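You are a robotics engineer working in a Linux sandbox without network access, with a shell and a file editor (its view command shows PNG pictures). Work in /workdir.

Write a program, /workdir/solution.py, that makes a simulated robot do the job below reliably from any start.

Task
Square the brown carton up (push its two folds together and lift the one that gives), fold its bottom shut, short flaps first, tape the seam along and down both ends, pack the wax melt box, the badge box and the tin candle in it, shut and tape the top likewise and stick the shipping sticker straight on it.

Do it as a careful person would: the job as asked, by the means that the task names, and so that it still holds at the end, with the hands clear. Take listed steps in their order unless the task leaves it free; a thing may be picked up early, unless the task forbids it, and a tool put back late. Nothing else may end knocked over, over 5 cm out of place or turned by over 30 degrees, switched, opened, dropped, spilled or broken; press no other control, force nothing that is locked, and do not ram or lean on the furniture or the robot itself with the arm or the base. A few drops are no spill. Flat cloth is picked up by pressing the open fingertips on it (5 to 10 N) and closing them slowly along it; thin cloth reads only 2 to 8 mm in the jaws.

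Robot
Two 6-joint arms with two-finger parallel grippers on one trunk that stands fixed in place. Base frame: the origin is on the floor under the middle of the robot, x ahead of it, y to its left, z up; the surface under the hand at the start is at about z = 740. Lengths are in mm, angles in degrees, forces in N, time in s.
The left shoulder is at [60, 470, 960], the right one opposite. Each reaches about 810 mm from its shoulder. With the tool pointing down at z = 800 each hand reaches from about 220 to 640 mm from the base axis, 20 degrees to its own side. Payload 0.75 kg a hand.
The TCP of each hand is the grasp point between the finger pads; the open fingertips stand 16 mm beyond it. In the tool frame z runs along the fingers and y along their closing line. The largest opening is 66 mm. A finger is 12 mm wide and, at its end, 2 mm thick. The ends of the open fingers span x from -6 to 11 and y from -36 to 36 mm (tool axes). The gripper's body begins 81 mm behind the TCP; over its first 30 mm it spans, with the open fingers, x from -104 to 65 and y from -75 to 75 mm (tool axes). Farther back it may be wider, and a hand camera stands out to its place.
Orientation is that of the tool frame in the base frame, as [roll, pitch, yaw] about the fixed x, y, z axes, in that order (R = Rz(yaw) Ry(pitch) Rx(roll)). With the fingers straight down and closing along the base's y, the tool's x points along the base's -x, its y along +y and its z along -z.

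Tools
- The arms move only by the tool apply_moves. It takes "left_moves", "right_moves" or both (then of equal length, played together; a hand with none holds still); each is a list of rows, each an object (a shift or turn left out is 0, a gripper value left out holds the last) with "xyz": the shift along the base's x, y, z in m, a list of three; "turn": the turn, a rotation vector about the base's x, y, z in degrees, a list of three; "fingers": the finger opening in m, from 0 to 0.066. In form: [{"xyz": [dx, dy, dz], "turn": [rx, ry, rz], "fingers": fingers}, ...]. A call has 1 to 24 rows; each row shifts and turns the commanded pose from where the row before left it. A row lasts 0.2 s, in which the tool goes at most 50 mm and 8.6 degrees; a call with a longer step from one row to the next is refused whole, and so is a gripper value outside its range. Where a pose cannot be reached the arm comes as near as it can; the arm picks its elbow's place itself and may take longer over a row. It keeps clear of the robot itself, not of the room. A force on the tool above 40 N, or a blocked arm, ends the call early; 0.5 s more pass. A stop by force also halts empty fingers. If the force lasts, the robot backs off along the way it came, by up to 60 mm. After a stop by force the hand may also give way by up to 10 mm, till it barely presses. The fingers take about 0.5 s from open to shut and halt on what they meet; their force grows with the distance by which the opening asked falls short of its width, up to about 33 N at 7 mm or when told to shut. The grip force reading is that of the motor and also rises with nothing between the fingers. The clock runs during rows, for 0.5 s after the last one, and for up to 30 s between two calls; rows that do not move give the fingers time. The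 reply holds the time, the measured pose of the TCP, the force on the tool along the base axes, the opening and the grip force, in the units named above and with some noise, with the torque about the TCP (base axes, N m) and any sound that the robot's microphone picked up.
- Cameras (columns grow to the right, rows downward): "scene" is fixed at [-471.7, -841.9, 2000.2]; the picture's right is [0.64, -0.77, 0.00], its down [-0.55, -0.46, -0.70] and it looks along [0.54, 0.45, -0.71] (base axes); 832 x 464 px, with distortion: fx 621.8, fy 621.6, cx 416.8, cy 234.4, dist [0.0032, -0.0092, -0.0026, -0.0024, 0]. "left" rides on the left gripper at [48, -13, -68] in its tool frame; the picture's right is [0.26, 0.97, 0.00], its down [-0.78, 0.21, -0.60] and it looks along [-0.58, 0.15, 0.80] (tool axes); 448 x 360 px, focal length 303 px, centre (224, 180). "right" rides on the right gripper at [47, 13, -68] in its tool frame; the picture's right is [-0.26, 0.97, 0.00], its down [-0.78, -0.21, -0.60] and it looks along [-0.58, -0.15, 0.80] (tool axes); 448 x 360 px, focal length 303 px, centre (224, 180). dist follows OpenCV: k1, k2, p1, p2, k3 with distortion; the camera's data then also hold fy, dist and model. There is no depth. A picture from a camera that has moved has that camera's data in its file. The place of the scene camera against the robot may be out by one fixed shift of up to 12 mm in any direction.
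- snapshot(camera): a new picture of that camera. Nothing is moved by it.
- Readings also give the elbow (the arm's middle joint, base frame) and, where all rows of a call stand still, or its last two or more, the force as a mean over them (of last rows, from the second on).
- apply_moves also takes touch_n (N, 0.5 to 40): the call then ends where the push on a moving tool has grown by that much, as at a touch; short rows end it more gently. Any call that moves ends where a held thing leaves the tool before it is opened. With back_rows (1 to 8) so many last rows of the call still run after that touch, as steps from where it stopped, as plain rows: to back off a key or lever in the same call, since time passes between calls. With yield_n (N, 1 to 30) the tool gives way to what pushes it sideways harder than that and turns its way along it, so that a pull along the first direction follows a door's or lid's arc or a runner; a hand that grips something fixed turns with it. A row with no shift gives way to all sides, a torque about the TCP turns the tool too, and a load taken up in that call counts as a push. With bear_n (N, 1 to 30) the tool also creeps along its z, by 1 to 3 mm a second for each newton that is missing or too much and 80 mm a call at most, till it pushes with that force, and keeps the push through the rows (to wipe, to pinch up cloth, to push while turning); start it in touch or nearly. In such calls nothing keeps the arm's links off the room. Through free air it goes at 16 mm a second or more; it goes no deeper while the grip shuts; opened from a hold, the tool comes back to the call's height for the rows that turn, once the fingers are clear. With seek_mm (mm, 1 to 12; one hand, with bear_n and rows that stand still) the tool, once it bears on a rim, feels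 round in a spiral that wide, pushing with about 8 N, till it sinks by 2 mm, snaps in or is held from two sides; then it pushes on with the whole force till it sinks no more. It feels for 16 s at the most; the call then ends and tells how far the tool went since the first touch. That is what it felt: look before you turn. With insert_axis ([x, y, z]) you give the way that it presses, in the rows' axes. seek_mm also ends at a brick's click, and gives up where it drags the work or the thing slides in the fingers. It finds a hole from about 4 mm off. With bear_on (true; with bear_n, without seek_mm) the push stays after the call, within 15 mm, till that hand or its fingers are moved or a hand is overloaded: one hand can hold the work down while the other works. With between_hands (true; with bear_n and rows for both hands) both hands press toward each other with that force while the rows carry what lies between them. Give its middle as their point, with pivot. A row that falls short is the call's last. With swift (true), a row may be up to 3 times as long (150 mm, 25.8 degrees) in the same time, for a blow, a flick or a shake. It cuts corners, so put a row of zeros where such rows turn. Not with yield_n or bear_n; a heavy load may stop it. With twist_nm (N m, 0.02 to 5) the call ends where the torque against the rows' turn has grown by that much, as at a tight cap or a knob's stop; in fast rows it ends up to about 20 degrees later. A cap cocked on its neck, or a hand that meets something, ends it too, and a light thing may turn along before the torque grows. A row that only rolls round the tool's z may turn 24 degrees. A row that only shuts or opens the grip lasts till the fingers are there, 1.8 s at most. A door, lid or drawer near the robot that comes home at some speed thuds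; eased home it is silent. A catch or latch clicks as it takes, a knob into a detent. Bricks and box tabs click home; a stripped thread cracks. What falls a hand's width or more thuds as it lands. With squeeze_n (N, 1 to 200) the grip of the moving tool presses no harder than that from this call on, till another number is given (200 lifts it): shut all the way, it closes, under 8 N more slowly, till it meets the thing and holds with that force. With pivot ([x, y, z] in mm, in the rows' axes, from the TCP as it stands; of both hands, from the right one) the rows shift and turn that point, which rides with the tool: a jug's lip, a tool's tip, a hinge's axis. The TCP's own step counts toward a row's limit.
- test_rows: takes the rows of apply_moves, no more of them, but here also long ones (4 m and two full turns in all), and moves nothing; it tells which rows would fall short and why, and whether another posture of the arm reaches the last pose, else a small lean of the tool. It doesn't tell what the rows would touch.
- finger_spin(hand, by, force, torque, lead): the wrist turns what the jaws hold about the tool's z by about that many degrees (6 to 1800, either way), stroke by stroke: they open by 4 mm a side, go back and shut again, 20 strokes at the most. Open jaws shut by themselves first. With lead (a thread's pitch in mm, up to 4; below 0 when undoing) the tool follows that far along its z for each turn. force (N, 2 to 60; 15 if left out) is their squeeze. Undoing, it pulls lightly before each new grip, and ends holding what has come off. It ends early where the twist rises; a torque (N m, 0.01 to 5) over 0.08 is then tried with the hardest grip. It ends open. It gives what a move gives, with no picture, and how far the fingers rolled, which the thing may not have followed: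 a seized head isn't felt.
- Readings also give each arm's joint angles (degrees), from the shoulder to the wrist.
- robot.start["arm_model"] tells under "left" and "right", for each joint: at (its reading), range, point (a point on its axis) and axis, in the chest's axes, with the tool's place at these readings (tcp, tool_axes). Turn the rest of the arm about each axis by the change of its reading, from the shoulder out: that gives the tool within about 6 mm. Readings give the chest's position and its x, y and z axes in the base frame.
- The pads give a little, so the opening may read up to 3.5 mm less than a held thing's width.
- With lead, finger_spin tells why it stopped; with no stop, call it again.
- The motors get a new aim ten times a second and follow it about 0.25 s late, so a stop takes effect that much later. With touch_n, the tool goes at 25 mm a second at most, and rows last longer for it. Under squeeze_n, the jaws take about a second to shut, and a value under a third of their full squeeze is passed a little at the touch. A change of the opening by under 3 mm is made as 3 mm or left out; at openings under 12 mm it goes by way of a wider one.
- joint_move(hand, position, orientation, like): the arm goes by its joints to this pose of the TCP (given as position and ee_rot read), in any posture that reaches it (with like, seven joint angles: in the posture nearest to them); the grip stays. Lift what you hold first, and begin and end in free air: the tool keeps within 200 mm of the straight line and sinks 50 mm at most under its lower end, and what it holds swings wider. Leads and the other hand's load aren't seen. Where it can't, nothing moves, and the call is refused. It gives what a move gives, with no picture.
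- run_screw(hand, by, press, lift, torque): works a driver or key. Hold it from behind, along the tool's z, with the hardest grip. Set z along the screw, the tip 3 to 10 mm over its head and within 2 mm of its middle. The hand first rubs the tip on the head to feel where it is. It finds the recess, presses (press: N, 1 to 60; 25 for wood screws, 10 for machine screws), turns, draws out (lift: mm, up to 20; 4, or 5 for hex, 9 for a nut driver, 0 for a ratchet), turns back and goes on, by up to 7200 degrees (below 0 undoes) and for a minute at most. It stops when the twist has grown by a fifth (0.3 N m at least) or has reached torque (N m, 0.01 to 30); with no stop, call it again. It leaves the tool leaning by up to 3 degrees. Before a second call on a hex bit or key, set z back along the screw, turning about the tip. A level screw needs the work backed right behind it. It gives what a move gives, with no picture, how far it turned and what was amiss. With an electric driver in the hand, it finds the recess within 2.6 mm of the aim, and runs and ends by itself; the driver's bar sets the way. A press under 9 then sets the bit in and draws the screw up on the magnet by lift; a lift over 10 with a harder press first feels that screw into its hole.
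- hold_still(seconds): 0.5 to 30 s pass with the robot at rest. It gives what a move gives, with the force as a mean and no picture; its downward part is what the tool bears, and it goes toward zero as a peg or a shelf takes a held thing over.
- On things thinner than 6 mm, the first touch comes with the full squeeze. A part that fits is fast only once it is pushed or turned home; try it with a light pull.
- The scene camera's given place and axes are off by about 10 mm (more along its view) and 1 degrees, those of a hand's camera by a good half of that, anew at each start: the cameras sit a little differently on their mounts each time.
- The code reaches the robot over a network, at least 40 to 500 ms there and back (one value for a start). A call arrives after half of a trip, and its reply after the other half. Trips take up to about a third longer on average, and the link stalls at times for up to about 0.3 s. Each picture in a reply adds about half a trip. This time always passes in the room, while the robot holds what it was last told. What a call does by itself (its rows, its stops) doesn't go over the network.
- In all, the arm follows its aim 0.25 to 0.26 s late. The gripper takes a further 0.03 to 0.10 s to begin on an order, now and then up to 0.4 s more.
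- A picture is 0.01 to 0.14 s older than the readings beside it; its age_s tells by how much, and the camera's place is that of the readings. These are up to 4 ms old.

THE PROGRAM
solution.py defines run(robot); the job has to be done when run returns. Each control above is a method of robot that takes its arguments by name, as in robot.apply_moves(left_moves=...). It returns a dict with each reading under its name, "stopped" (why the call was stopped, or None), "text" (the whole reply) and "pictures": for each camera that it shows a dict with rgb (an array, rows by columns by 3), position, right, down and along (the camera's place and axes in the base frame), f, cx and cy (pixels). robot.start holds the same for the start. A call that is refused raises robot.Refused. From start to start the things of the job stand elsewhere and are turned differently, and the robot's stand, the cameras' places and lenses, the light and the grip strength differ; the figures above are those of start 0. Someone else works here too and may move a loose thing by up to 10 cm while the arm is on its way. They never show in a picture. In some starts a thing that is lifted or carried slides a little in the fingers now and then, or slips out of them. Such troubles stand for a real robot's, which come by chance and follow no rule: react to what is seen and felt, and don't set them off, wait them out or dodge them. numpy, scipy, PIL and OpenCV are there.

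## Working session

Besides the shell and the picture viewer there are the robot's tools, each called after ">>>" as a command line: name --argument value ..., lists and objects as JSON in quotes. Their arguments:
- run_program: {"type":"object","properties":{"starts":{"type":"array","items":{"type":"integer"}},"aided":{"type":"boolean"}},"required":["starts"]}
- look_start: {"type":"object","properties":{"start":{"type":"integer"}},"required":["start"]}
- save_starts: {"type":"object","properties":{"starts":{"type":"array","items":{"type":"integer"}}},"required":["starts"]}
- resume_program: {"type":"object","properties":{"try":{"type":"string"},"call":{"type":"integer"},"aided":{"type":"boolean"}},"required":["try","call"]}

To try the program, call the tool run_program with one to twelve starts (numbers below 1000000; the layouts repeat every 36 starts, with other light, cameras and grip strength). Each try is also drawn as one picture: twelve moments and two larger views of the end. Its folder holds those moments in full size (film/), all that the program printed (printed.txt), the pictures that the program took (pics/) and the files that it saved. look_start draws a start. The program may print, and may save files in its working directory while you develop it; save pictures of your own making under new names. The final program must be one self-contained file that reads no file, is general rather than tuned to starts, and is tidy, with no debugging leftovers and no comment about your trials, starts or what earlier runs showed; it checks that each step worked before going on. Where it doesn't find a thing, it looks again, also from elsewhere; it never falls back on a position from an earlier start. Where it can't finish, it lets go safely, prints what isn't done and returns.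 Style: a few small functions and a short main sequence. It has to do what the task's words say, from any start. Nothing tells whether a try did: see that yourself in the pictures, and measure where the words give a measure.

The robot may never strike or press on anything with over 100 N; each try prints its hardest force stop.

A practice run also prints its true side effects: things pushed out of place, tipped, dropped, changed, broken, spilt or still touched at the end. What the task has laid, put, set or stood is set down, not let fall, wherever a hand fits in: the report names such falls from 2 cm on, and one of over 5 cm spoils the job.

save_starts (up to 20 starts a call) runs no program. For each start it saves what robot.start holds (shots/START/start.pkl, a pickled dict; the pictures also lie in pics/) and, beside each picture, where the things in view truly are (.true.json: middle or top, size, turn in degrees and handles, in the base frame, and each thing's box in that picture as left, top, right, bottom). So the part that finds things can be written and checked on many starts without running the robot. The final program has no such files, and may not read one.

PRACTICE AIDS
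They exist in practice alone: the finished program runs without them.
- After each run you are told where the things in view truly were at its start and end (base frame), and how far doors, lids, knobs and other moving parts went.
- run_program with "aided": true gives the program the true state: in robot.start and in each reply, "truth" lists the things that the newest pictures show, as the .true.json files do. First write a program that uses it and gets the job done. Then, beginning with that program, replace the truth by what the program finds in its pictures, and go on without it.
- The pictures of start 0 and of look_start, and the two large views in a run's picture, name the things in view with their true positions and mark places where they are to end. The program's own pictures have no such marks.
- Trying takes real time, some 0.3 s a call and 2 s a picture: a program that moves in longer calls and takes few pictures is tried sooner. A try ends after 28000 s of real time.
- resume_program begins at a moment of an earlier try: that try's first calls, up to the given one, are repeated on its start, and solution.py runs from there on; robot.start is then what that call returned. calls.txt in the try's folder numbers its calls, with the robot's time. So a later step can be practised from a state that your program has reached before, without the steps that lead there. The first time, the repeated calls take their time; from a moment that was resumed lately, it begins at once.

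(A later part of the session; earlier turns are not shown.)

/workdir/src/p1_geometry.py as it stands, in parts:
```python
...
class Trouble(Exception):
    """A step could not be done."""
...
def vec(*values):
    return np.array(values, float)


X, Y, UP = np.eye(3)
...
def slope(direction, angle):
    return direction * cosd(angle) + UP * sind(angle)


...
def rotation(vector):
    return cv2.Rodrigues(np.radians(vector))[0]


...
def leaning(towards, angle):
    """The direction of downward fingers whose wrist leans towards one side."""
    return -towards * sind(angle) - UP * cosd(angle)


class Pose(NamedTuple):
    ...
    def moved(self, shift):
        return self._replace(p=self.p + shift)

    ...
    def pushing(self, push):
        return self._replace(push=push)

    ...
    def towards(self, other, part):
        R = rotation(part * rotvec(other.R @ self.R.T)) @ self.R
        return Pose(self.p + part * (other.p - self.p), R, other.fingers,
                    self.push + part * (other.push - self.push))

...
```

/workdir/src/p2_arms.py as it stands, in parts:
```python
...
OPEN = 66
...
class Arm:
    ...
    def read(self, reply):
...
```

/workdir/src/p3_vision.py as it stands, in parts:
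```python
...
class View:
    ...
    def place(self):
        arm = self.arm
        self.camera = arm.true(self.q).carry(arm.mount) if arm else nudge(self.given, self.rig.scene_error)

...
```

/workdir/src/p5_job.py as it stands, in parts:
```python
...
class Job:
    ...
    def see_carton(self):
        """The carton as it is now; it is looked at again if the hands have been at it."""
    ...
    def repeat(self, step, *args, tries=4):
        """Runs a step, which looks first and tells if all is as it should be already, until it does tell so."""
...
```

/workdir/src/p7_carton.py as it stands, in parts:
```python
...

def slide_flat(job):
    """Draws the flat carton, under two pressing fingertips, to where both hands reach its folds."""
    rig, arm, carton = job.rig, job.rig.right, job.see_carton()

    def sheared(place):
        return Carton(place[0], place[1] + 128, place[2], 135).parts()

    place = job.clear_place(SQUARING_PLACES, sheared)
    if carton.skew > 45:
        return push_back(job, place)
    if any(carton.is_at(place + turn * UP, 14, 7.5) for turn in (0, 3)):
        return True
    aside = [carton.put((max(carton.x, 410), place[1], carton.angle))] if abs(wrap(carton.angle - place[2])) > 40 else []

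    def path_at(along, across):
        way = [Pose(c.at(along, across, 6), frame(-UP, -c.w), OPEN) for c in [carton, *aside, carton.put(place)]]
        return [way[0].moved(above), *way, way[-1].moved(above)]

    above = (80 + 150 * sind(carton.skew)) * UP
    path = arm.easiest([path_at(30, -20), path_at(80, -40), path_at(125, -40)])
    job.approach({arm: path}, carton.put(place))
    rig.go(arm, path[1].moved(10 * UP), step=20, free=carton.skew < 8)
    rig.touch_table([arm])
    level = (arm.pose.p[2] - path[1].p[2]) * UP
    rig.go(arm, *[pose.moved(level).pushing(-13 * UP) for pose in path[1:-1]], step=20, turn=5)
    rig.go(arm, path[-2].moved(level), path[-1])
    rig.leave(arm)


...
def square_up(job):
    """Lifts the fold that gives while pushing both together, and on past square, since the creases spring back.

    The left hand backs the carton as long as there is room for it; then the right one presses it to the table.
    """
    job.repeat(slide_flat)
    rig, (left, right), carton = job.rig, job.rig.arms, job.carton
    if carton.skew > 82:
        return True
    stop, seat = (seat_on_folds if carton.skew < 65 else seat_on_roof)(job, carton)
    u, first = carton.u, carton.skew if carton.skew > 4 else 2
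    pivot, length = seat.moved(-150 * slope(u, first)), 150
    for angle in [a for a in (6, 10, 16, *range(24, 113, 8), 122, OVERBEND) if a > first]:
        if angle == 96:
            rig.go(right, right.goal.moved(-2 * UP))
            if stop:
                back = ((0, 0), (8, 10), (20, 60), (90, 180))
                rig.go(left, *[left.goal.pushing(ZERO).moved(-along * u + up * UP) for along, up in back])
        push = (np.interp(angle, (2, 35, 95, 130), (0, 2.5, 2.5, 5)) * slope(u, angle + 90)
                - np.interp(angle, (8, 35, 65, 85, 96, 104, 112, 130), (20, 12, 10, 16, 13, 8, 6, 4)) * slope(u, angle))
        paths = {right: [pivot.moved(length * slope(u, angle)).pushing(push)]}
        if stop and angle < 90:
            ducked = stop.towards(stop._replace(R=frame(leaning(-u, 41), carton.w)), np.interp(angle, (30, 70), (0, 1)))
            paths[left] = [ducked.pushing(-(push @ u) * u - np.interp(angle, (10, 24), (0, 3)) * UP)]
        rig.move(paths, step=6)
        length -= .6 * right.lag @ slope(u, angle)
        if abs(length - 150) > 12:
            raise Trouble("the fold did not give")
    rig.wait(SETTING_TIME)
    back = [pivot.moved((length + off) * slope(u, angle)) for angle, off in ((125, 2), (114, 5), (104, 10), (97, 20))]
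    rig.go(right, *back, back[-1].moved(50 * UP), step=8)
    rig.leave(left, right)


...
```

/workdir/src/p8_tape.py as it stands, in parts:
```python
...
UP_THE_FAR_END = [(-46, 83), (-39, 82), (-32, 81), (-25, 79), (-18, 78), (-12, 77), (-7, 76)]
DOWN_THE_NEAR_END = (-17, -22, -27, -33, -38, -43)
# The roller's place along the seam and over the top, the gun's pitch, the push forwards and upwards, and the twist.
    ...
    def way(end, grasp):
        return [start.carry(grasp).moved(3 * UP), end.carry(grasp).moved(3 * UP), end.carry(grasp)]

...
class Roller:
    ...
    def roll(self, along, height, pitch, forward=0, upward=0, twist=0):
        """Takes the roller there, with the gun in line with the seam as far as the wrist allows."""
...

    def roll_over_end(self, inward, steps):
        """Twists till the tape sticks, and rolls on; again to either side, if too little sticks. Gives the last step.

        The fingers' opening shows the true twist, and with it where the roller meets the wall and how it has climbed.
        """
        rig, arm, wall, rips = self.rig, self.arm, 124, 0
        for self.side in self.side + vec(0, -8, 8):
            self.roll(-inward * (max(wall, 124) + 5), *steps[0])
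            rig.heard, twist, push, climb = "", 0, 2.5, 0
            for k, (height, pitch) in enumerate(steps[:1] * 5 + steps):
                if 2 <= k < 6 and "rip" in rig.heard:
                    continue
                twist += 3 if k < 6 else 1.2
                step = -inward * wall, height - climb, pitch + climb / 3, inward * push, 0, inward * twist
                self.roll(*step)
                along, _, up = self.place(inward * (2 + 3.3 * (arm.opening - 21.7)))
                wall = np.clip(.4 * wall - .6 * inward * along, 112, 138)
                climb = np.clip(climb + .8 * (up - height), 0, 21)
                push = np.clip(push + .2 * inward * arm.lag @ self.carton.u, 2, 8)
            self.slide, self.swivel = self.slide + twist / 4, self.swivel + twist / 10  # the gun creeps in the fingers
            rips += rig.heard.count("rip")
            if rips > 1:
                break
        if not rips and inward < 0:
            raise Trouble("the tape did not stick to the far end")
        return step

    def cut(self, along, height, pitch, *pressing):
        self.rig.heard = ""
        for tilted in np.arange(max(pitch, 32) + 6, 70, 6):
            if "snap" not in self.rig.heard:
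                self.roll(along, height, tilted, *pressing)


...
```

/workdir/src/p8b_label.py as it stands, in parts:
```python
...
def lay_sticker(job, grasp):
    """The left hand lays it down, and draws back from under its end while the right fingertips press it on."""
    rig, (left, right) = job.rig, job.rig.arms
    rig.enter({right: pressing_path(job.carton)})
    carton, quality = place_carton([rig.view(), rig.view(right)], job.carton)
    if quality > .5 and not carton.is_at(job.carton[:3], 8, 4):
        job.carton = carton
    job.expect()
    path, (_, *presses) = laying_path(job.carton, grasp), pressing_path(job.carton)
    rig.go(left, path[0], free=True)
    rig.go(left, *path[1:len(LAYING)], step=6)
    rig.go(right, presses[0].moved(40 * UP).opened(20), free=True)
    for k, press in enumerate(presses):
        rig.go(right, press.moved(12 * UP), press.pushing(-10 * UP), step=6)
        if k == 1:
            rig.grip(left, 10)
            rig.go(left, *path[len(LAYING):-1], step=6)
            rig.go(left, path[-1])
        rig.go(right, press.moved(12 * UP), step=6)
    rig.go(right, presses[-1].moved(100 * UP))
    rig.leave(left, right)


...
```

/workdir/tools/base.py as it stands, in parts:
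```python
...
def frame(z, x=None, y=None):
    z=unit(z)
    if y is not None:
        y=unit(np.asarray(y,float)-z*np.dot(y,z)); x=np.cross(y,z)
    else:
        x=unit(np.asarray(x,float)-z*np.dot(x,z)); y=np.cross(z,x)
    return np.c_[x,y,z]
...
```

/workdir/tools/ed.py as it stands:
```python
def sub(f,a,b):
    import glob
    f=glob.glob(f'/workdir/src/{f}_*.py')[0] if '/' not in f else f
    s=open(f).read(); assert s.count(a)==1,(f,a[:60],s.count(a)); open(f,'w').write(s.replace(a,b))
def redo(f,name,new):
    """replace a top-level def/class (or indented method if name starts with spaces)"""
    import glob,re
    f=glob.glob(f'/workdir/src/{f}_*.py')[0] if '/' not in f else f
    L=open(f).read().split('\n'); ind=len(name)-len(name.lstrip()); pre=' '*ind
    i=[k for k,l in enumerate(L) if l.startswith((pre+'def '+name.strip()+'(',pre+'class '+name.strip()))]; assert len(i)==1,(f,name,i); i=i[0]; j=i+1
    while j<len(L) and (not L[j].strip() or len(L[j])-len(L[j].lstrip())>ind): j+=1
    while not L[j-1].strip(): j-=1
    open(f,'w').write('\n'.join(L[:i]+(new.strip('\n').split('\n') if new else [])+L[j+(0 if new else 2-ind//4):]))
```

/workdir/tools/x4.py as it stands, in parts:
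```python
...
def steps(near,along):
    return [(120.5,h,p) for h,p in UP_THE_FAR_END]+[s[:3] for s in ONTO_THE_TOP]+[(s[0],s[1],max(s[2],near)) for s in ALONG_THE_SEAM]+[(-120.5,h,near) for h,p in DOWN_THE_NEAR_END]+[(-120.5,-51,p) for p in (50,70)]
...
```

```bash
cd /workdir; rm -rf src_094; cp -r src src_094; cat > /tmp/e.py <<'EOF'
exec(open('tools/ed.py').read())
sub('p7','''def slide_flat(job):
    """Draws the flat carton, under two pressing fingertips, to where both hands reach its folds."""
    rig, arm, carton = job.rig, job.rig.right, job.see_carton()
''','''def slide_flat(job, tilts):
    """Draws the flat carton, under two pressing fingertips, to where both hands reach its folds.

    It turns along only if both fingertips bear on it, so each try tilts the hand a little differently.
    """
    rig, arm, carton, tilt = job.rig, job.rig.right, job.see_carton(), rotation(next(tilts) * X)
''')
sub('p7','frame(-UP, -c.w), OPEN) for c in','frame(-UP, -c.w) @ tilt, OPEN) for c in')
sub('p7','pushing(-13 * UP)','pushing(-10 * UP)')
sub('p7','    job.repeat(slide_flat)\n','    job.repeat(slide_flat, itertools.cycle((0, 1.3, -1.3, 2.4, -2.4)), tries=10)\n')
sub('p7','''    The left hand backs the carton as long as there is room for it; then the right one presses it to the table.
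''','''    The left hand backs the carton as long as there is room for it. The right one turns with the wall, so as not to
    slip off the fold, and presses the carton to the table.
''')
sub('p7','''    pivot, length = seat.moved(-150 * slope(u, first)), 150
''','''    pivot, length = seat.moved(-150 * slope(u, first)), 150
    turned = pivot._replace(R=frame(leaning(u, -25), -carton.w))
''')
sub('p7','''        paths = {right: [pivot.moved(length * slope(u, angle)).pushing(push)]}
''','''        hand = pivot.towards(turned, np.interp(angle, (20, 80), (0, 1)))
        paths = {right: [hand.moved(length * slope(u, angle)).pushing(push)]}
''')
sub('p7','back = [pivot.moved((length + off)','back = [turned.moved((length + off)')
redo('p8','    roll_over_end','''    def roll_over_end(self, inward, steps):
        """Twists till the tape sticks, and rolls on; again to either side, if too little sticks. Gives the last step.

        The fingers' opening shows how much of the twist the grip has taken, and with it where the roller meets the wall.
        At the near end the rest of it would lift the roller, so the hand goes lower by as much.
        """
        rig, arm, near, wall, rips = self.rig, self.arm, inward > 0, 124, 0
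        for self.side, lower in zip(self.side + vec(0, -8, 8), near * vec(0, 8, 14)):
            self.roll(-inward * (max(wall, 124) + 5), steps[0][0] - lower, steps[0][1])
            rig.heard, twist, push, climb, taken = "", 0, 2.5, 0, [0, 2]
            for k, (height, pitch) in enumerate(steps[:1] * 5 + steps):
                if 2 <= k < 6 and "rip" in rig.heard:
                    continue
                more = 3 if k < 6 else 1.2
                twist += more
                climb = np.clip(climb + 3 * near * max(0, more - (taken[-1] - taken[-2])), 0, 45 if near else 21)
                step = -inward * wall, height - lower - climb, pitch + climb / 3, inward * push, 0, inward * twist
                self.roll(*step)
                taken.append(2 + 3.3 * (arm.opening - 21.7))
                along, _, up = self.place(inward * taken[-1])
                if near and along > -100:
                    break
                wall = np.clip(.4 * wall - .6 * inward * along, 112, 138)
                climb += .8 * (up - height + lower)
                push = np.clip(push + .2 * inward * arm.lag @ self.carton.u, 2, 8)
            self.slide, self.swivel = self.slide + twist / 4, self.swivel + twist / 10  # the gun creeps in the fingers
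            rips += rig.heard.count("rip")
            if rips > 1:
                break
        if not rips and not near:
            raise Trouble("the tape did not stick to the far end")
        return step
''')
sub('p8','DOWN_THE_NEAR_END = (-17, -22, -27, -33, -38, -43)','DOWN_THE_NEAR_END = (-18, -23, -28, -33, -38, -43)')
EOF
python3 /tmp/e.py; tools/bd; cat tools/mockall; sed -n 1,60p tools/mock.py | cut -c1-200
```

```text
#!/bin/bash
cd /workdir; (python3 tools/mock.py "$@" $(seq 0 17) > /tmp/m1.txt 2>&1 &  python3 tools/mock.py "$@" $(seq 18 35) > /tmp/m2.txt 2>&1; wait); cat /tmp/m1.txt /tmp/m2.txt | grep -v '^[0-9]* [0-9]*s$' | tr -s ' ' | tr -d '.'
import sys,glob,time,traceback,collections,os,json
sys.path.insert(0,'/workdir/tools')
from layouts import truth
exec(''.join(open(f).read() for f in sorted(glob.glob('/workdir/src/p*.py'))))
np.set_printoptions(precision=0,suppress=True,linewidth=200)
W={}; FRONT=float(os.environ.get('FRONT',200))
def caller():
    f=sys._getframe(2); names=[]
    while f:
        if f.f_code.co_name=='repeat': return names[-1]
        names.append(f.f_code.co_name); f=f.f_back
    return names[0]
def note(k,v,extra=''):
    if v<W.get(k,(1e9,))[0]: W[k]=(round(float(v)),extra)
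class Rig(Rig):
    def __init__(s,r):
        s.left=Arm('left',1,vec(340,220,1030)); s.right=Arm('right',-1,vec(360,-400,1030)); s.arms=(s.left,s.right); s.heard=''; s.table_front,s.table_left=FRONT,420; s.robot=type('R',(),{'Refused':Ke
        for a in s.arms:
            a.mount=Pose(vec(48,-13*a.side,-84),frame(vec(-.58,.15*a.side,.8),vec(.26*a.side,.97,0))); s.jump(a,vec(45,15,85,0,80,45)); a.opening=66; a.force=a.torque=ZERO
    def jump(s,a,q): a.q=q; a.pose=a.goal=a.forward(q)
    def move(s,paths,step=40,turn=7,**k):
        c=caller()
        for a,path in paths.items():
            for p in path:
                n=a.goal.steps_to(p,30,12)
                for i in range(1,n+1):
                    x=a.goal.towards(p,i/n); a.q=a.nearest(a.postures(x),a.q); e=a.follow([x],a.q)[0]; note((c,a.name[0],'ease'),e,(x.p,a.q))
                    H=cloud(placed(x,HAND_PARTS))
                    if x.p[2]<950:
                        note((c,a.name[0],'feeder'),s.feeder.query(H,distance_upper_bound=40)[0].min())
                        note((c,a.name[0],'platform'),np.maximum(H[:,0]-178,H[:,2]-845).min(),x.p)
                a.pose=a.goal=p.opened(None)
                if p.fingers: a.opening=p.fingers
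        s.heard+=os.environ.get("RIP","rip rip ")*(not os.environ.get("RARE") or np.random.rand()<.1)+'snap'*int(abs(s.right.pose.R[2,0])>.78)
    def take_hold(s,a,w,**k): a.opening=w
    def touch_table(s,arms): return {a:742 for a in arms}
    def wait(s,t): pass
    def view(s,a=None): return None
    def back_off(s,*arms):
        if len(arms)>1: raise
        super().back_off(*arms)
Thing.locate=lambda s,*a,**k:True
fit_carton=lambda v,g:(g[0],1)
place_carton=lambda v,c:(c,1)
if os.path.exists('/workdir/tools/mock_extra.py'): exec(open('/workdir/tools/mock_extra.py').read())
_cp=Job.clear_place
def cp(s,places,sweep):
    p=_cp(s,places,sweep); g=gap(s.rig.feeder,sweep(p)); note((caller(),'carton','feeder'),g,np.array(p))
    if places.index(p): W[(caller(),'place',str(np.round(p)))]=(0,'')
    return p
Job.clear_place=cp
_carry=carry
def carry(job,arm,good,path):
    W[('carry',good.name[:3],arm.name[0],str(path[1].p[:2]),str(path[-1].p[:2]),round(np.degrees(np.arccos(min(1,-path[1].R[2,2])))))]=(-1 if '-c' in sys.argv else 99,''); _carry(job,arm,good,path)
EXTRA=json.load(open('/workdir/tools/truths.json')) if os.path.exists('/workdir/tools/truths.json') else {}
def setup(s):
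    T=truth(s); T.update(EXTRA.get(str(s),{})); job=Job(None)
    for t,n in zip((*job.goods,job.gun),('wax melt box','badge box','tin candle','red tape gun')):
        d=T.get(n) or dict(centre=(450,-620) if 'gun' in n else (240,420),yaw=0); t.pose=t.lying(*d['centre'][:2],d['yaw'])
    k=T['shipping sticker']; job.feeder.pose=job.feeder.lying(*(vec(*k['centre'])+26*heading(k['yaw']+90))[:2],k['yaw']+90); job.gun_place=job.gun.pose
```

```bash
cd /workdir; cat > /tmp/e.py <<'EOF'
exec(open('tools/ed.py').read())
sub('p8','''            self.roll(-inward * (max(wall, 124) + 5), steps[0][0] - lower, steps[0][1])
''','''            way = np.array(steps[:1] * 5 + steps) + lower * vec(-1, .35)
            self.roll(-inward * (max(wall, 124) + 5), *way[0])
''')
sub('p8','enumerate(steps[:1] * 5 + steps)','enumerate(way)')
sub('p8','height - lower - climb','height - climb')
sub('p8','(up - height + lower)','(up - height)')
sub('p8','Gives the last step.\n\n        The fingers\' opening shows how much of the twist the grip has taken, and with it where the roller meets the wall.','Gives the last step.\n\n        The fingers\' opening shows how much of the twist the grip has taken, and so where the roller meets the wall.')
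EOF
python3 /tmp/e.py; tools/bd; sed -i 's/def take_hold(s,a,w,\*\*k): a.opening=w/def take_hold(s,a,w,**k): a.opening=w+1.8*(w==20)/' tools/mock.py; RARE=1 python3 tools/mock.py 7 20 12; tools/mockall | grep -v ' place ' | grep -v twist | cut -c1-120 | head -40
```

```text
7 5s 
    tape r platform 0 [136. -86. 925.] 
    turn_over place [ 330 -170    2] 0  
    shift place [ 330 -170    2] 0 
20 4s 
    slide_flat place [ 355 -324  -90] 0  
    drag place [ 368 -134   -1] 0  
    twist   0 (np.float64(12.0), ([-84.,  96., -66.]))
12 4s
0 4s 
3 6s 
 park l feeder 4 
 open_out l ease 1 (([ 328, -139, 972]), ([ 62, 52, 26, 13, 75, 154])) 
 label l feeder 7 
6 4s 
7 5s 
8 6s 
 park l feeder 9 
 square_up l ease 0 (([ 340, -176, 744]), ([ 62, 70, 37, 24, 43, -132])) 
9 6s 
13 5s 
20 4s 
23 6s 
 park r feeder 3 
24 6s 
 park l feeder 3 
25 4s 
30 5s 
 slide_flat r ease 2 (([426, -3, 831]), ([ 52, 62, 27, 0, 90, -36]))
```

>>> run_program --starts '[1,2,15,9,14,18,19,21,22,25,26,27]' --aided true

```text
start 1: the program ran to its end; ended at 1358 s after 850 calls; force stops 0; side effects: none; picture: runs/096_start1/film.png
truly, at the start (base frame, mm): brown carton middle [478.0, -95.0, 742.0], turned -95.0 degrees; wax melt box middle [263.0, -47.0, 756.0], turned -89.0 degrees; brown carton inside top [434.0, -91.0, 818.0], turned -95.0 degrees; badge box middle [343.0, 236.0, 754.0], turned -71.0 degrees; tin candle middle [316.0, 120.0, 758.0], turned -171.0 degrees; shipping sticker middle [466.0, 189.0, 815.0], turned -69.0 degrees; label feeder middle [490.0, 198.0, 777.0], turned -69.0 degrees; brown carton front bottom flap middle [390.0, -87.0, 742.0], turned to 0.0 degrees (shut 90.0, open 0.0); brown carton left bottom flap middle [397.0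, -58.0, 748.0], turned to 0.0 degrees (shut 90.0, open 0.0); brown carton back bottom flap middle [376.0, -237.0, 751.0], turned to 0.0 degrees (shut 90.0, open 0.0); brown carton left wall middle [481.0, -65.0, 748.0], turned to 2.0 degrees (shut 90.0, open 0.0); brown carton back wall middle [465.0, -245.0, 751.0], turned to 178.0 degrees (shut 90.0, open 0.0); brown carton left top flap middle [566.0, -73.0, 748.0], turned to 0.0 degrees (shut 90.0, open 0.0); brown carton front top flap middle [567.0, -103.0, 742.0], turned to 0.0 degrees (shut 90.0, open 0.0); brown carton back top flap middle [553.0, -253.0, 751.0], turned to 0.0 degrees (shut 90.0, open 0.0)
truly, at the end (base frame, mm): brown carton middle [595.0, -299.0, 792.0], turned -116.0 degrees; shipping sticker middle [466.0, 189.0, 815.0], turned -69.0 degrees; brown carton right top flap middle [494.0, -328.0, 840.0], turned to 88.2 degrees (shut 90.0, open 0.0); brown carton right wall middle [478.0, -363.0, 792.0], turned to 88.5 degrees (shut 90.0, open 0.0); brown carton front top flap middle [570.0, -287.0, 870.0], turned to 45.6 degrees (shut 90.0, open 0.0); brown carton back top flap middle [482.0, -248.0, 867.0], turned to 51.7 degrees (shut 90.0, open 0.0); label feeder middle [490.0, 198.0, 777.0], turned -69.0 degrees; red tape gun middle [549.0, -528.0, 769.0], turned -5.0 degrees; brown carton back wall middle [455.0, -235.0, 792.0], turned to 91.5 degrees (shut 90.0, open 0.0); brown carton left top flap middle [556.0, -205.0, 841.0], turned to 87.9 degrees (shut 90.0, open 0.0); brown carton left wall middle [572.0, -171.0, 792.0], turned to 88.5 degrees (shut 90.0, open 0.0)
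truly, parts that move: brown carton front bottom flap turns from 90 (shut) to 0 (open) degrees: 0 at the start, 0 to 90.1 on the way, 90 at the end; brown carton left bottom flap turns from 90 (shut) to 0 (open) degrees: 0 at the start, 0 to 145 on the way, 89.7 at the end; brown carton back bottom flap turns from 90 (shut) to 0 (open) degrees: 0 at the start, -13.7 to 90.3 on the way, 90 at the end; brown carton left wall turns from 90 (shut) to 0 (open) degrees: 2 at the start, 2 to 134.9 on the way, 88.5 at the end; brown carton back wall turns from 90 (shut) to 0 (open) degrees: 178 at the start, 45.1 to 178 on the way, 91.5 at the end; brown carton left top flap turns from 90 (shut) to 0 (open) degrees: 0 at the start, 0 to 138.8 on the way, 87.9 at the end; brown carton front top flap turns from 90 (shut) to 0 (open) degrees: 0 at the start, -69.2 to 78.4 on the way, 45.6 at the end; brown carton back top flap turns from 90 (shut) to 0 (open) degrees: 0 at the start, -65.5 to 90.3 on the way, 51.7 at the end
FAILED tape_top
FAILED sticker

start 2: the program ran to its end; ended at 1299 s after 717 calls; force stops 0; side effects: none; picture: runs/096_start2/film.png
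truly, at the start (base frame, mm): wax melt box middle [347.0, 303.0, 756.0], turned -123.0 degrees; brown carton inside top [416.0, -90.0, 818.0], turned -90.0 degrees; badge box middle [337.0, 145.0, 754.0], turned 98.0 degrees; tin candle middle [448.0, 152.0, 758.0], turned -129.0 degrees; shipping sticker middle [539.0, 179.0, 815.0], turned -92.0 degrees; label feeder middle [565.0, 177.0, 777.0], turned -92.0 degrees; brown carton left bottom flap middle [375.0, -60.0, 748.0], turned to 0.0 degrees (shut 90.0, open 0.0); brown carton front bottom flap middle [371.0, -90.0, 742.0], turned to 0.0 degrees (shut 90.0, open 0.0); brown carton back bottom flap middle [372.0, -240.0, 751.0], turned to 0.0 degrees (shut 90.0, open 0.0); brown carton left wall middle [460.0, -60.0, 748.0], turned to 2.0 degrees (shut 90.0, open 0.0); brown carton right bottom flap middle [376.0, -270.0, 744.0], turned to -0.0 degrees (shut 90.0, open 0.0); brown carton back wall middle [461.0, -240.0, 751.0], turned to 178.0 degrees (shut 90.0, open 0.0); brown carton right wall middle [461.0, -270.0, 744.0], turned to 2.0 degrees (shut 90.0, open 0.0); brown carton left top flap middle [545.0, -60.0, 748.0], turned to 0.0 degrees (shut 90.0, open 0.0); brown carton front top flap middle [549.0, -90.0, 742.0], turned to 0.0 degrees (shut 90.0, open 0.0); brown carton back top flap middle [550.0, -240.0, 751.0], turned to 0.0 degrees (shut 90.0, open 0.0)
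truly, at the end (base frame, mm): brown carton middle [363.0, -173.0, 792.0], turned 176.0 degrees; shipping sticker middle [384.0, -70.0, 846.0], turned -96.0 degrees; red tape gun middle [484.0, -493.0, 769.0], turned 19.0 degrees; brown carton back top flap middle [369.0, -58.0, 843.0], turned to 90.3 degrees (shut 90.0, open 0.0); brown carton front top flap middle [366.0, -135.0, 843.0], turned to 90.2 degrees (shut 90.0, open 0.0); brown carton back wall middle [371.0, -19.0, 792.0], turned to 91.1 degrees (shut 90.0, open 0.0); label feeder middle [565.0, 177.0, 777.0], turned -93.0 degrees; brown carton right top flap middle [299.0, -91.0, 839.0], turned to 90.0 degrees (shut 90.0, open 0.0); brown carton left top flap middle [436.0, -102.0, 839.0], turned to 90.0 degrees (shut 90.0, open 0.0); brown carton right wall middle [261.0, -89.0, 792.0], turned to 88.9 degrees (shut 90.0, open 0.0); brown carton left wall middle [474.0, -104.0, 792.0], turned to 88.9 degrees (shut 90.0, open 0.0)
truly, parts that move: brown carton left bottom flap turns from 90 (shut) to 0 (open) degrees: 0 at the start, 0 to 144.5 on the way, 89.7 at the end; brown carton front bottom flap turns from 90 (shut) to 0 (open) degrees: 0 at the start, -0.5 to 90.3 on the way, 90 at the end; brown carton back bottom flap turns from 90 (shut) to 0 (open) degrees: 0 at the start, -13.1 to 90.3 on the way, 90 at the end; brown carton left wall turns from 90 (shut) to 0 (open) degrees: 2 at the start, 2 to 134 on the way, 88.9 at the end; brown carton right bottom flap turns from 90 (shut) to 0 (open) degrees: -0 at the start, -0 to 146.2 on the way, 89.7 at the end; brown carton back wall turns from 90 (shut) to 0 (open) degrees: 178 at the start, 46 to 178 on the way, 91.1 at the end; brown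 carton right wall turns from 90 (shut) to 0 (open) degrees: 2 at the start, 2 to 134 on the way, 88.9 at the end; brown carton left top flap turns from 90 (shut) to 0 (open) degrees: 0 at the start, 0 to 138.8 on the way, 90 at the end

start 15: the program ran to its end; ended at 1424 s after 785 calls; force stops 0; side effects: none; picture: runs/096_start15/film.png
truly, at the start (base frame, mm): brown carton middle [420.0, -110.0, 742.0], turned -67.0 degrees; wax melt box middle [483.0, 145.0, 756.0], turned -74.0 degrees; brown carton inside top [379.0, -128.0, 818.0], turned -67.0 degrees; badge box middle [383.0, 142.0, 754.0], turned -103.0 degrees; tin candle middle [537.0, 324.0, 758.0], turned 15.0 degrees; shipping sticker middle [630.0, 154.0, 815.0], turned -74.0 degrees; brown carton left bottom flap middle [330.0, -116.0, 748.0], turned to 0.0 degrees (shut 90.0, open 0.0); brown carton left wall middle [408.0, -82.0, 748.0], turned to 2.0 degrees (shut 90.0, open 0.0); brown carton front bottom flap middle [338.0, -145.0, 742.0], turned to 0.0 degrees (shut 90.0, open 0.0); brown carton left top flap middle [486.0, -49.0, 748.0], turned to 0.0 degrees (shut 90.0, open 0.0); brown carton front top flap middle [501.0, -75.0, 742.0], turned to 0.0 degrees (shut 90.0, open 0.0); brown carton back bottom flap middle [397.0, -283.0, 751.0], turned to 0.0 degrees (shut 90.0, open 0.0); brown carton back wall middle [479.0, -248.0, 751.0], turned to 178.0 degrees (shut 90.0, open 0.0); brown carton right bottom flap middle [413.0, -309.0, 744.0], turned to -0.0 degrees (shut 90.0, open 0.0); brown carton right wall middle [491.0, -276.0, 744.0], turned to 2.0 degrees (shut 90.0, open 0.0); brown carton back top flap middle [560.0, -213.0, 751.0],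 turned to 0.0 degrees (shut 90.0, open 0.0)
truly, at the end (base frame, mm): brown carton middle [362.0, -176.0, 792.0], turned 177.0 degrees; shipping sticker middle [385.0, -66.0, 845.0], turned -94.0 degrees; red tape gun middle [500.0, -506.0, 769.0], turned 0.0 degrees; brown carton back top flap middle [366.0, -60.0, 843.0], turned to 90.3 degrees (shut 90.0, open 0.0); brown carton back wall middle [368.0, -22.0, 792.0], turned to 90.7 degrees (shut 90.0, open 0.0); brown carton right top flap middle [297.0, -95.0, 839.0], turned to 90.0 degrees (shut 90.0, open 0.0); brown carton front top flap middle [364.0, -138.0, 843.0], turned to 90.2 degrees (shut 90.0, open 0.0); brown carton left top flap middle [434.0, -103.0, 839.0], turned to 90.0 degrees (shut 90.0, open 0.0); brown carton right wall middle [259.0, -94.0, 792.0], turned to 89.3 degrees (shut 90.0, open 0.0); brown carton left wall middle [472.0, -104.0, 792.0], turned to 89.3 degrees (shut 90.0, open 0.0); label feeder middle [654.0, 161.0, 777.0], turned -74.0 degrees
truly, parts that move: brown carton left bottom flap turns from 90 (shut) to 0 (open) degrees: 0 at the start, 0 to 143 on the way, 89.7 at the end; brown carton left wall turns from 90 (shut) to 0 (open) degrees: 2 at the start, 2 to 135 on the way, 89.3 at the end; brown carton front bottom flap turns from 90 (shut) to 0 (open) degrees: 0 at the start, -1.2 to 90.3 on the way, 90 at the end; brown carton left top flap turns from 90 (shut) to 0 (open) degrees: 0 at the start, 0 to 137.8 on the way, 90 at the end; brown carton front top flap turns from 90 (shut) to 0 (open) degrees: 0 at the start, -70.4 to 90.3 on the way, 90.2 at the end; brown carton back bottom flap turns from 90 (shut) to 0 (open) degrees: 0 at the start, -11.3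 to 90.4 on the way, 90 at the end; brown carton back wall turns from 90 (shut) to 0 (open) degrees: 178 at the start, 45 to 178 on the way, 90.7 at the end; brown carton right bottom flap turns from 90 (shut) to 0 (open) degrees: -0 at the start, -0 to 146.5 on the way, 89.7 at the end

start 9: the program ran to its end; ended at 1260 s after 821 calls; force stops 0; side effects: none; picture: runs/096_start9/film.png
truly, at the start (base frame, mm): brown carton middle [384.0, -265.0, 742.0], turned -57.0 degrees; wax melt box middle [256.0, -58.0, 756.0], turned 140.0 degrees; brown carton inside top [347.0, -290.0, 818.0], turned -57.0 degrees; badge box middle [369.0, 148.0, 754.0], turned 106.0 degrees; tin candle middle [551.0, -142.0, 758.0], turned -18.0 degrees; shipping sticker middle [482.0, 53.0, 815.0], turned -74.0 degrees; brown carton left bottom flap middle [296.0, -287.0, 748.0], turned to 0.0 degrees (shut 90.0, open 0.0); brown carton front bottom flap middle [310.0, -314.0, 742.0], turned to 0.0 degrees (shut 90.0, open 0.0); brown carton back bottom flap middle [392.0, -439.0, 751.0], turned to 0.0 degrees (shut 90.0, open 0.0); brown carton left wall middle [367.0, -240.0, 748.0], turned to 2.0 degrees (shut 90.0, open 0.0); brown carton back wall middle [467.0, -390.0, 751.0], turned to 178.0 degrees (shut 90.0, open 0.0); brown carton left top flap middle [438.0, -193.0, 748.0], turned to 0.0 degrees (shut 90.0, open 0.0); brown carton front top flap middle [458.0, -216.0, 742.0], turned to 0.0 degrees (shut 90.0, open 0.0); brown carton back top flap middle [541.0, -341.0, 751.0], turned to 0.0 degrees (shut 90.0, open 0.0); red tape gun middle [402.0, -680.0, 769.0], turned -16.0 degrees; gift tray middle [359.0, 965.0, 752.0], turned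 -90.0 degrees
truly, at the end (base frame, mm): brown carton middle [372.0, -188.0, 792.0], turned 179.0 degrees; shipping sticker middle [388.0, -83.0, 845.0], turned -92.0 degrees; red tape gun middle [403.0, -672.0, 769.0], turned -15.0 degrees; brown carton back top flap middle [372.0, -73.0, 843.0], turned to 90.3 degrees (shut 90.0, open 0.0); brown carton back wall middle [372.0, -35.0, 792.0], turned to 91.0 degrees (shut 90.0, open 0.0); label feeder middle [507.0, 61.0, 777.0], turned -74.0 degrees; brown carton right top flap middle [303.0, -110.0, 839.0], turned to 90.0 degrees (shut 90.0, open 0.0); brown carton left top flap middle [441.0, -113.0, 839.0], turned to 90.0 degrees (shut 90.0, open 0.0); brown carton front top flap middle [373.0, -150.0, 843.0], turned to 90.2 degrees (shut 90.0, open 0.0); brown carton right wall middle [265.0, -110.0, 792.0], turned to 89.0 degrees (shut 90.0, open 0.0); brown carton left wall middle [479.0, -113.0, 792.0], turned to 89.0 degrees (shut 90.0, open 0.0)
truly, parts that move: brown carton left bottom flap turns from 90 (shut) to 0 (open) degrees: 0 at the start, 0 to 144.7 on the way, 89.7 at the end; brown carton front bottom flap turns from 90 (shut) to 0 (open) degrees: 0 at the start, 0 to 90.3 on the way, 90 at the end; brown carton back bottom flap turns from 90 (shut) to 0 (open) degrees: 0 at the start, -14 to 90.3 on the way, 90 at the end; brown carton left wall turns from 90 (shut) to 0 (open) degrees: 2 at the start, 2 to 134 on the way, 89 at the end; brown carton back wall turns from 90 (shut) to 0 (open) degrees: 178 at the start, 46 to 178 on the way, 91 at the end; brown carton left top flap turns from 90 (shut) to 0 (open) degrees: 0 at the start, 0 to 139.9 on the way, 90 at the end; brown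 carton front top flap turns from 90 (shut) to 0 (open) degrees: 0 at the start, -70.1 to 90.3 on the way, 90.2 at the end; brown carton back top flap turns from 90 (shut) to 0 (open) degrees: 0 at the start, -67.4 to 90.3 on the way, 90.3 at the end

start 14: the program ran to its end; ended at 1850 s after 1177 calls; force stops 0; side effects: none; picture: runs/096_start14/film.png
truly, at the start (base frame, mm): brown carton middle [383.0, -21.0, 742.0], turned -89.0 degrees; wax melt box middle [255.0, 391.0, 756.0], turned -18.0 degrees; brown carton inside top [338.0, -22.0, 818.0], turned -89.0 degrees; badge box middle [329.0, 142.0, 754.0], turned 151.0 degrees; tin candle middle [302.0, 262.0, 758.0], turned 171.0 degrees; shipping sticker middle [459.0, 232.0, 815.0], turned -61.0 degrees; brown carton left wall middle [382.0, 9.0, 748.0], turned to 2.0 degrees (shut 90.0, open 0.0); brown carton left bottom flap middle [297.0, 7.0, 748.0], turned to 0.0 degrees (shut 90.0, open 0.0); brown carton front bottom flap middle [294.0, -23.0, 742.0], turned to 0.0 degrees (shut 90.0, open 0.0); brown carton back wall middle [386.0, -171.0, 751.0], turned to 178.0 degrees (shut 90.0, open 0.0); brown carton left top flap middle [467.0, 11.0, 748.0], turned to 0.0 degrees (shut 90.0, open 0.0); brown carton back bottom flap middle [297.0, -173.0, 751.0], turned to 0.0 degrees (shut 90.0, open 0.0); brown carton front top flap middle [472.0, -19.0, 742.0], turned to 0.0 degrees (shut 90.0, open 0.0); brown carton back top flap middle [475.0, -169.0, 751.0], turned to 0.0 degrees (shut 90.0, open 0.0); label feeder middle [481.0, 244.0, 777.0], turned -61.0 degrees; red tape gun middle [439.0, -399.0, 769.0], turned 25.0 degrees
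truly, at the end (base frame, mm): brown carton middle [373.0, -190.0, 792.0], turned 179.0 degrees; shipping sticker middle [388.0, -79.0, 845.0], turned -92.0 degrees; red tape gun middle [441.0, -399.0, 769.0], turned 24.0 degrees; brown carton front top flap middle [374.0, -152.0, 843.0], turned to 89.9 degrees (shut 90.0, open 0.0); label feeder middle [481.0, 244.0, 777.0], turned -61.0 degrees; brown carton left top flap middle [441.0, -115.0, 839.0], turned to 90.0 degrees (shut 90.0, open 0.0); brown carton right top flap middle [304.0, -112.0, 839.0], turned to 90.0 degrees (shut 90.0, open 0.0); brown carton back top flap middle [371.0, -75.0, 843.0], turned to 90.3 degrees (shut 90.0, open 0.0); brown carton back wall middle [372.0, -37.0, 792.0], turned to 91.2 degrees (shut 90.0, open 0.0); brown carton left wall middle [479.0, -114.0, 792.0], turned to 88.8 degrees (shut 90.0, open 0.0); brown carton right wall middle [266.0, -112.0, 792.0], turned to 88.8 degrees (shut 90.0, open 0.0); brown carton back bottom flap middle [371.0, -75.0, 742.0], turned to 90.0 degrees (shut 90.0, open 0.0)
truly, parts that move: brown carton left wall turns from 90 (shut) to 0 (open) degrees: 2 at the start, 2 to 134.5 on the way, 88.8 at the end; brown carton left bottom flap turns from 90 (shut) to 0 (open) degrees: 0 at the start, 0 to 142.6 on the way, 89.7 at the end; brown carton front bottom flap turns from 90 (shut) to 0 (open) degrees: 0 at the start, 0 to 90.1 on the way, 90 at the end; brown carton back wall turns from 90 (shut) to 0 (open) degrees: 178 at the start, 45.5 to 178 on the way, 91.2 at the end; brown carton left top flap turns from 90 (shut) to 0 (open) degrees: 0 at the start, 0 to 139 on the way, 90 at the end; brown carton back bottom flap turns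 from 90 (shut) to 0 (open) degrees: 0 at the start, -9.4 to 90.3 on the way, 90 at the end; brown carton front top flap turns from 90 (shut) to 0 (open) degrees: 0 at the start, -68 to 90.3 on the way, 89.9 at the end; brown carton back top flap turns from 90 (shut) to 0 (open) degrees: 0 at the start, -64.5 to 90.3 on the way, 90.3 at the end

start 18: the program ran to its end; ended at 1324 s after 763 calls; force stops 0; side effects: none; picture: runs/096_start18/film.png
truly, at the start (base frame, mm): brown carton middle [302.0, -121.0, 742.0], turned -80.0 degrees; wax melt box middle [394.0, 81.0, 756.0], turned -1.0 degrees; brown carton inside top [258.0, -129.0, 818.0], turned -80.0 degrees; badge box middle [352.0, 207.0, 754.0], turned 129.0 degrees; tin candle middle [228.0, 169.0, 758.0], turned 104.0 degrees; shipping sticker middle [537.0, 163.0, 815.0], turned -85.0 degrees; brown carton left wall middle [297.0, -92.0, 748.0], turned to 2.0 degrees (shut 90.0, open 0.0); brown carton left top flap middle [381.0, -77.0, 748.0], turned to 0.0 degrees (shut 90.0, open 0.0); brown carton front top flap middle [390.0, -106.0, 742.0], turned to 0.0 degrees (shut 90.0, open 0.0); brown carton left bottom flap middle [213.0, -106.0, 748.0], turned to 0.0 degrees (shut 90.0, open 0.0); label feeder middle [563.0, 166.0, 777.0], turned -85.0 degrees; brown carton back wall middle [328.0, -269.0, 751.0], turned to 178.0 degrees (shut 90.0, open 0.0); brown carton front bottom flap middle [215.0, -137.0, 742.0], turned to 0.0 degrees (shut 90.0, open 0.0); brown carton back top flap middle [416.0, -254.0, 751.0], turned to 0.0 degrees (shut 90.0, open 0.0); brown carton back bottom flap middle [241.0, -284.0, 751.0], turned to 0.0 degrees (shut 90.0,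 open 0.0)
truly, at the end (base frame, mm): brown carton middle [381.0, -191.0, 792.0], turned -179.0 degrees; shipping sticker middle [390.0, -85.0, 845.0], turned -91.0 degrees; red tape gun middle [505.0, -517.0, 769.0], turned 15.0 degrees; brown carton back top flap middle [375.0, -75.0, 843.0], turned to 90.3 degrees (shut 90.0, open 0.0); brown carton front top flap middle [381.0, -153.0, 843.0], turned to 90.2 degrees (shut 90.0, open 0.0); brown carton back wall middle [374.0, -37.0, 792.0], turned to 91.8 degrees (shut 90.0, open 0.0); label feeder middle [563.0, 166.0, 777.0], turned -85.0 degrees; brown carton right top flap middle [309.0, -114.0, 839.0], turned to 90.0 degrees (shut 90.0, open 0.0); brown carton left top flap middle [446.0, -114.0, 839.0], turned to 90.0 degrees (shut 90.0, open 0.0); brown carton right wall middle [271.0, -116.0, 792.0], turned to 88.2 degrees (shut 90.0, open 0.0); brown carton left wall middle [484.0, -112.0, 792.0], turned to 88.2 degrees (shut 90.0, open 0.0)
truly, parts that move: brown carton left wall turns from 90 (shut) to 0 (open) degrees: 2 at the start, 2 to 133.4 on the way, 88.2 at the end; brown carton left top flap turns from 90 (shut) to 0 (open) degrees: 0 at the start, 0 to 141.1 on the way, 90 at the end; brown carton front top flap turns from 90 (shut) to 0 (open) degrees: 0 at the start, -69.9 to 90.3 on the way, 90.2 at the end; brown carton left bottom flap turns from 90 (shut) to 0 (open) degrees: 0 at the start, 0 to 144.2 on the way, 89.7 at the end; brown carton back wall turns from 90 (shut) to 0 (open) degrees: 178 at the start, 46.6 to 178 on the way, 91.8 at the end; brown carton front bottom flap turns from 90 (shut) to 0 (open) degrees: 0 at the start, 0 to 90.2 on the way, 90 at the end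; brown carton back top flap turns from 90 (shut) to 0 (open) degrees: 0 at the start, -68.6 to 90.3 on the way, 90.3 at the end; brown carton back bottom flap turns from 90 (shut) to 0 (open) degrees: 0 at the start, -8.8 to 90.4 on the way, 90 at the end

start 19: the program ran to its end; ended at 1750 s after 1251 calls; force stops 0; side effects: none; picture: runs/096_start19/film.png
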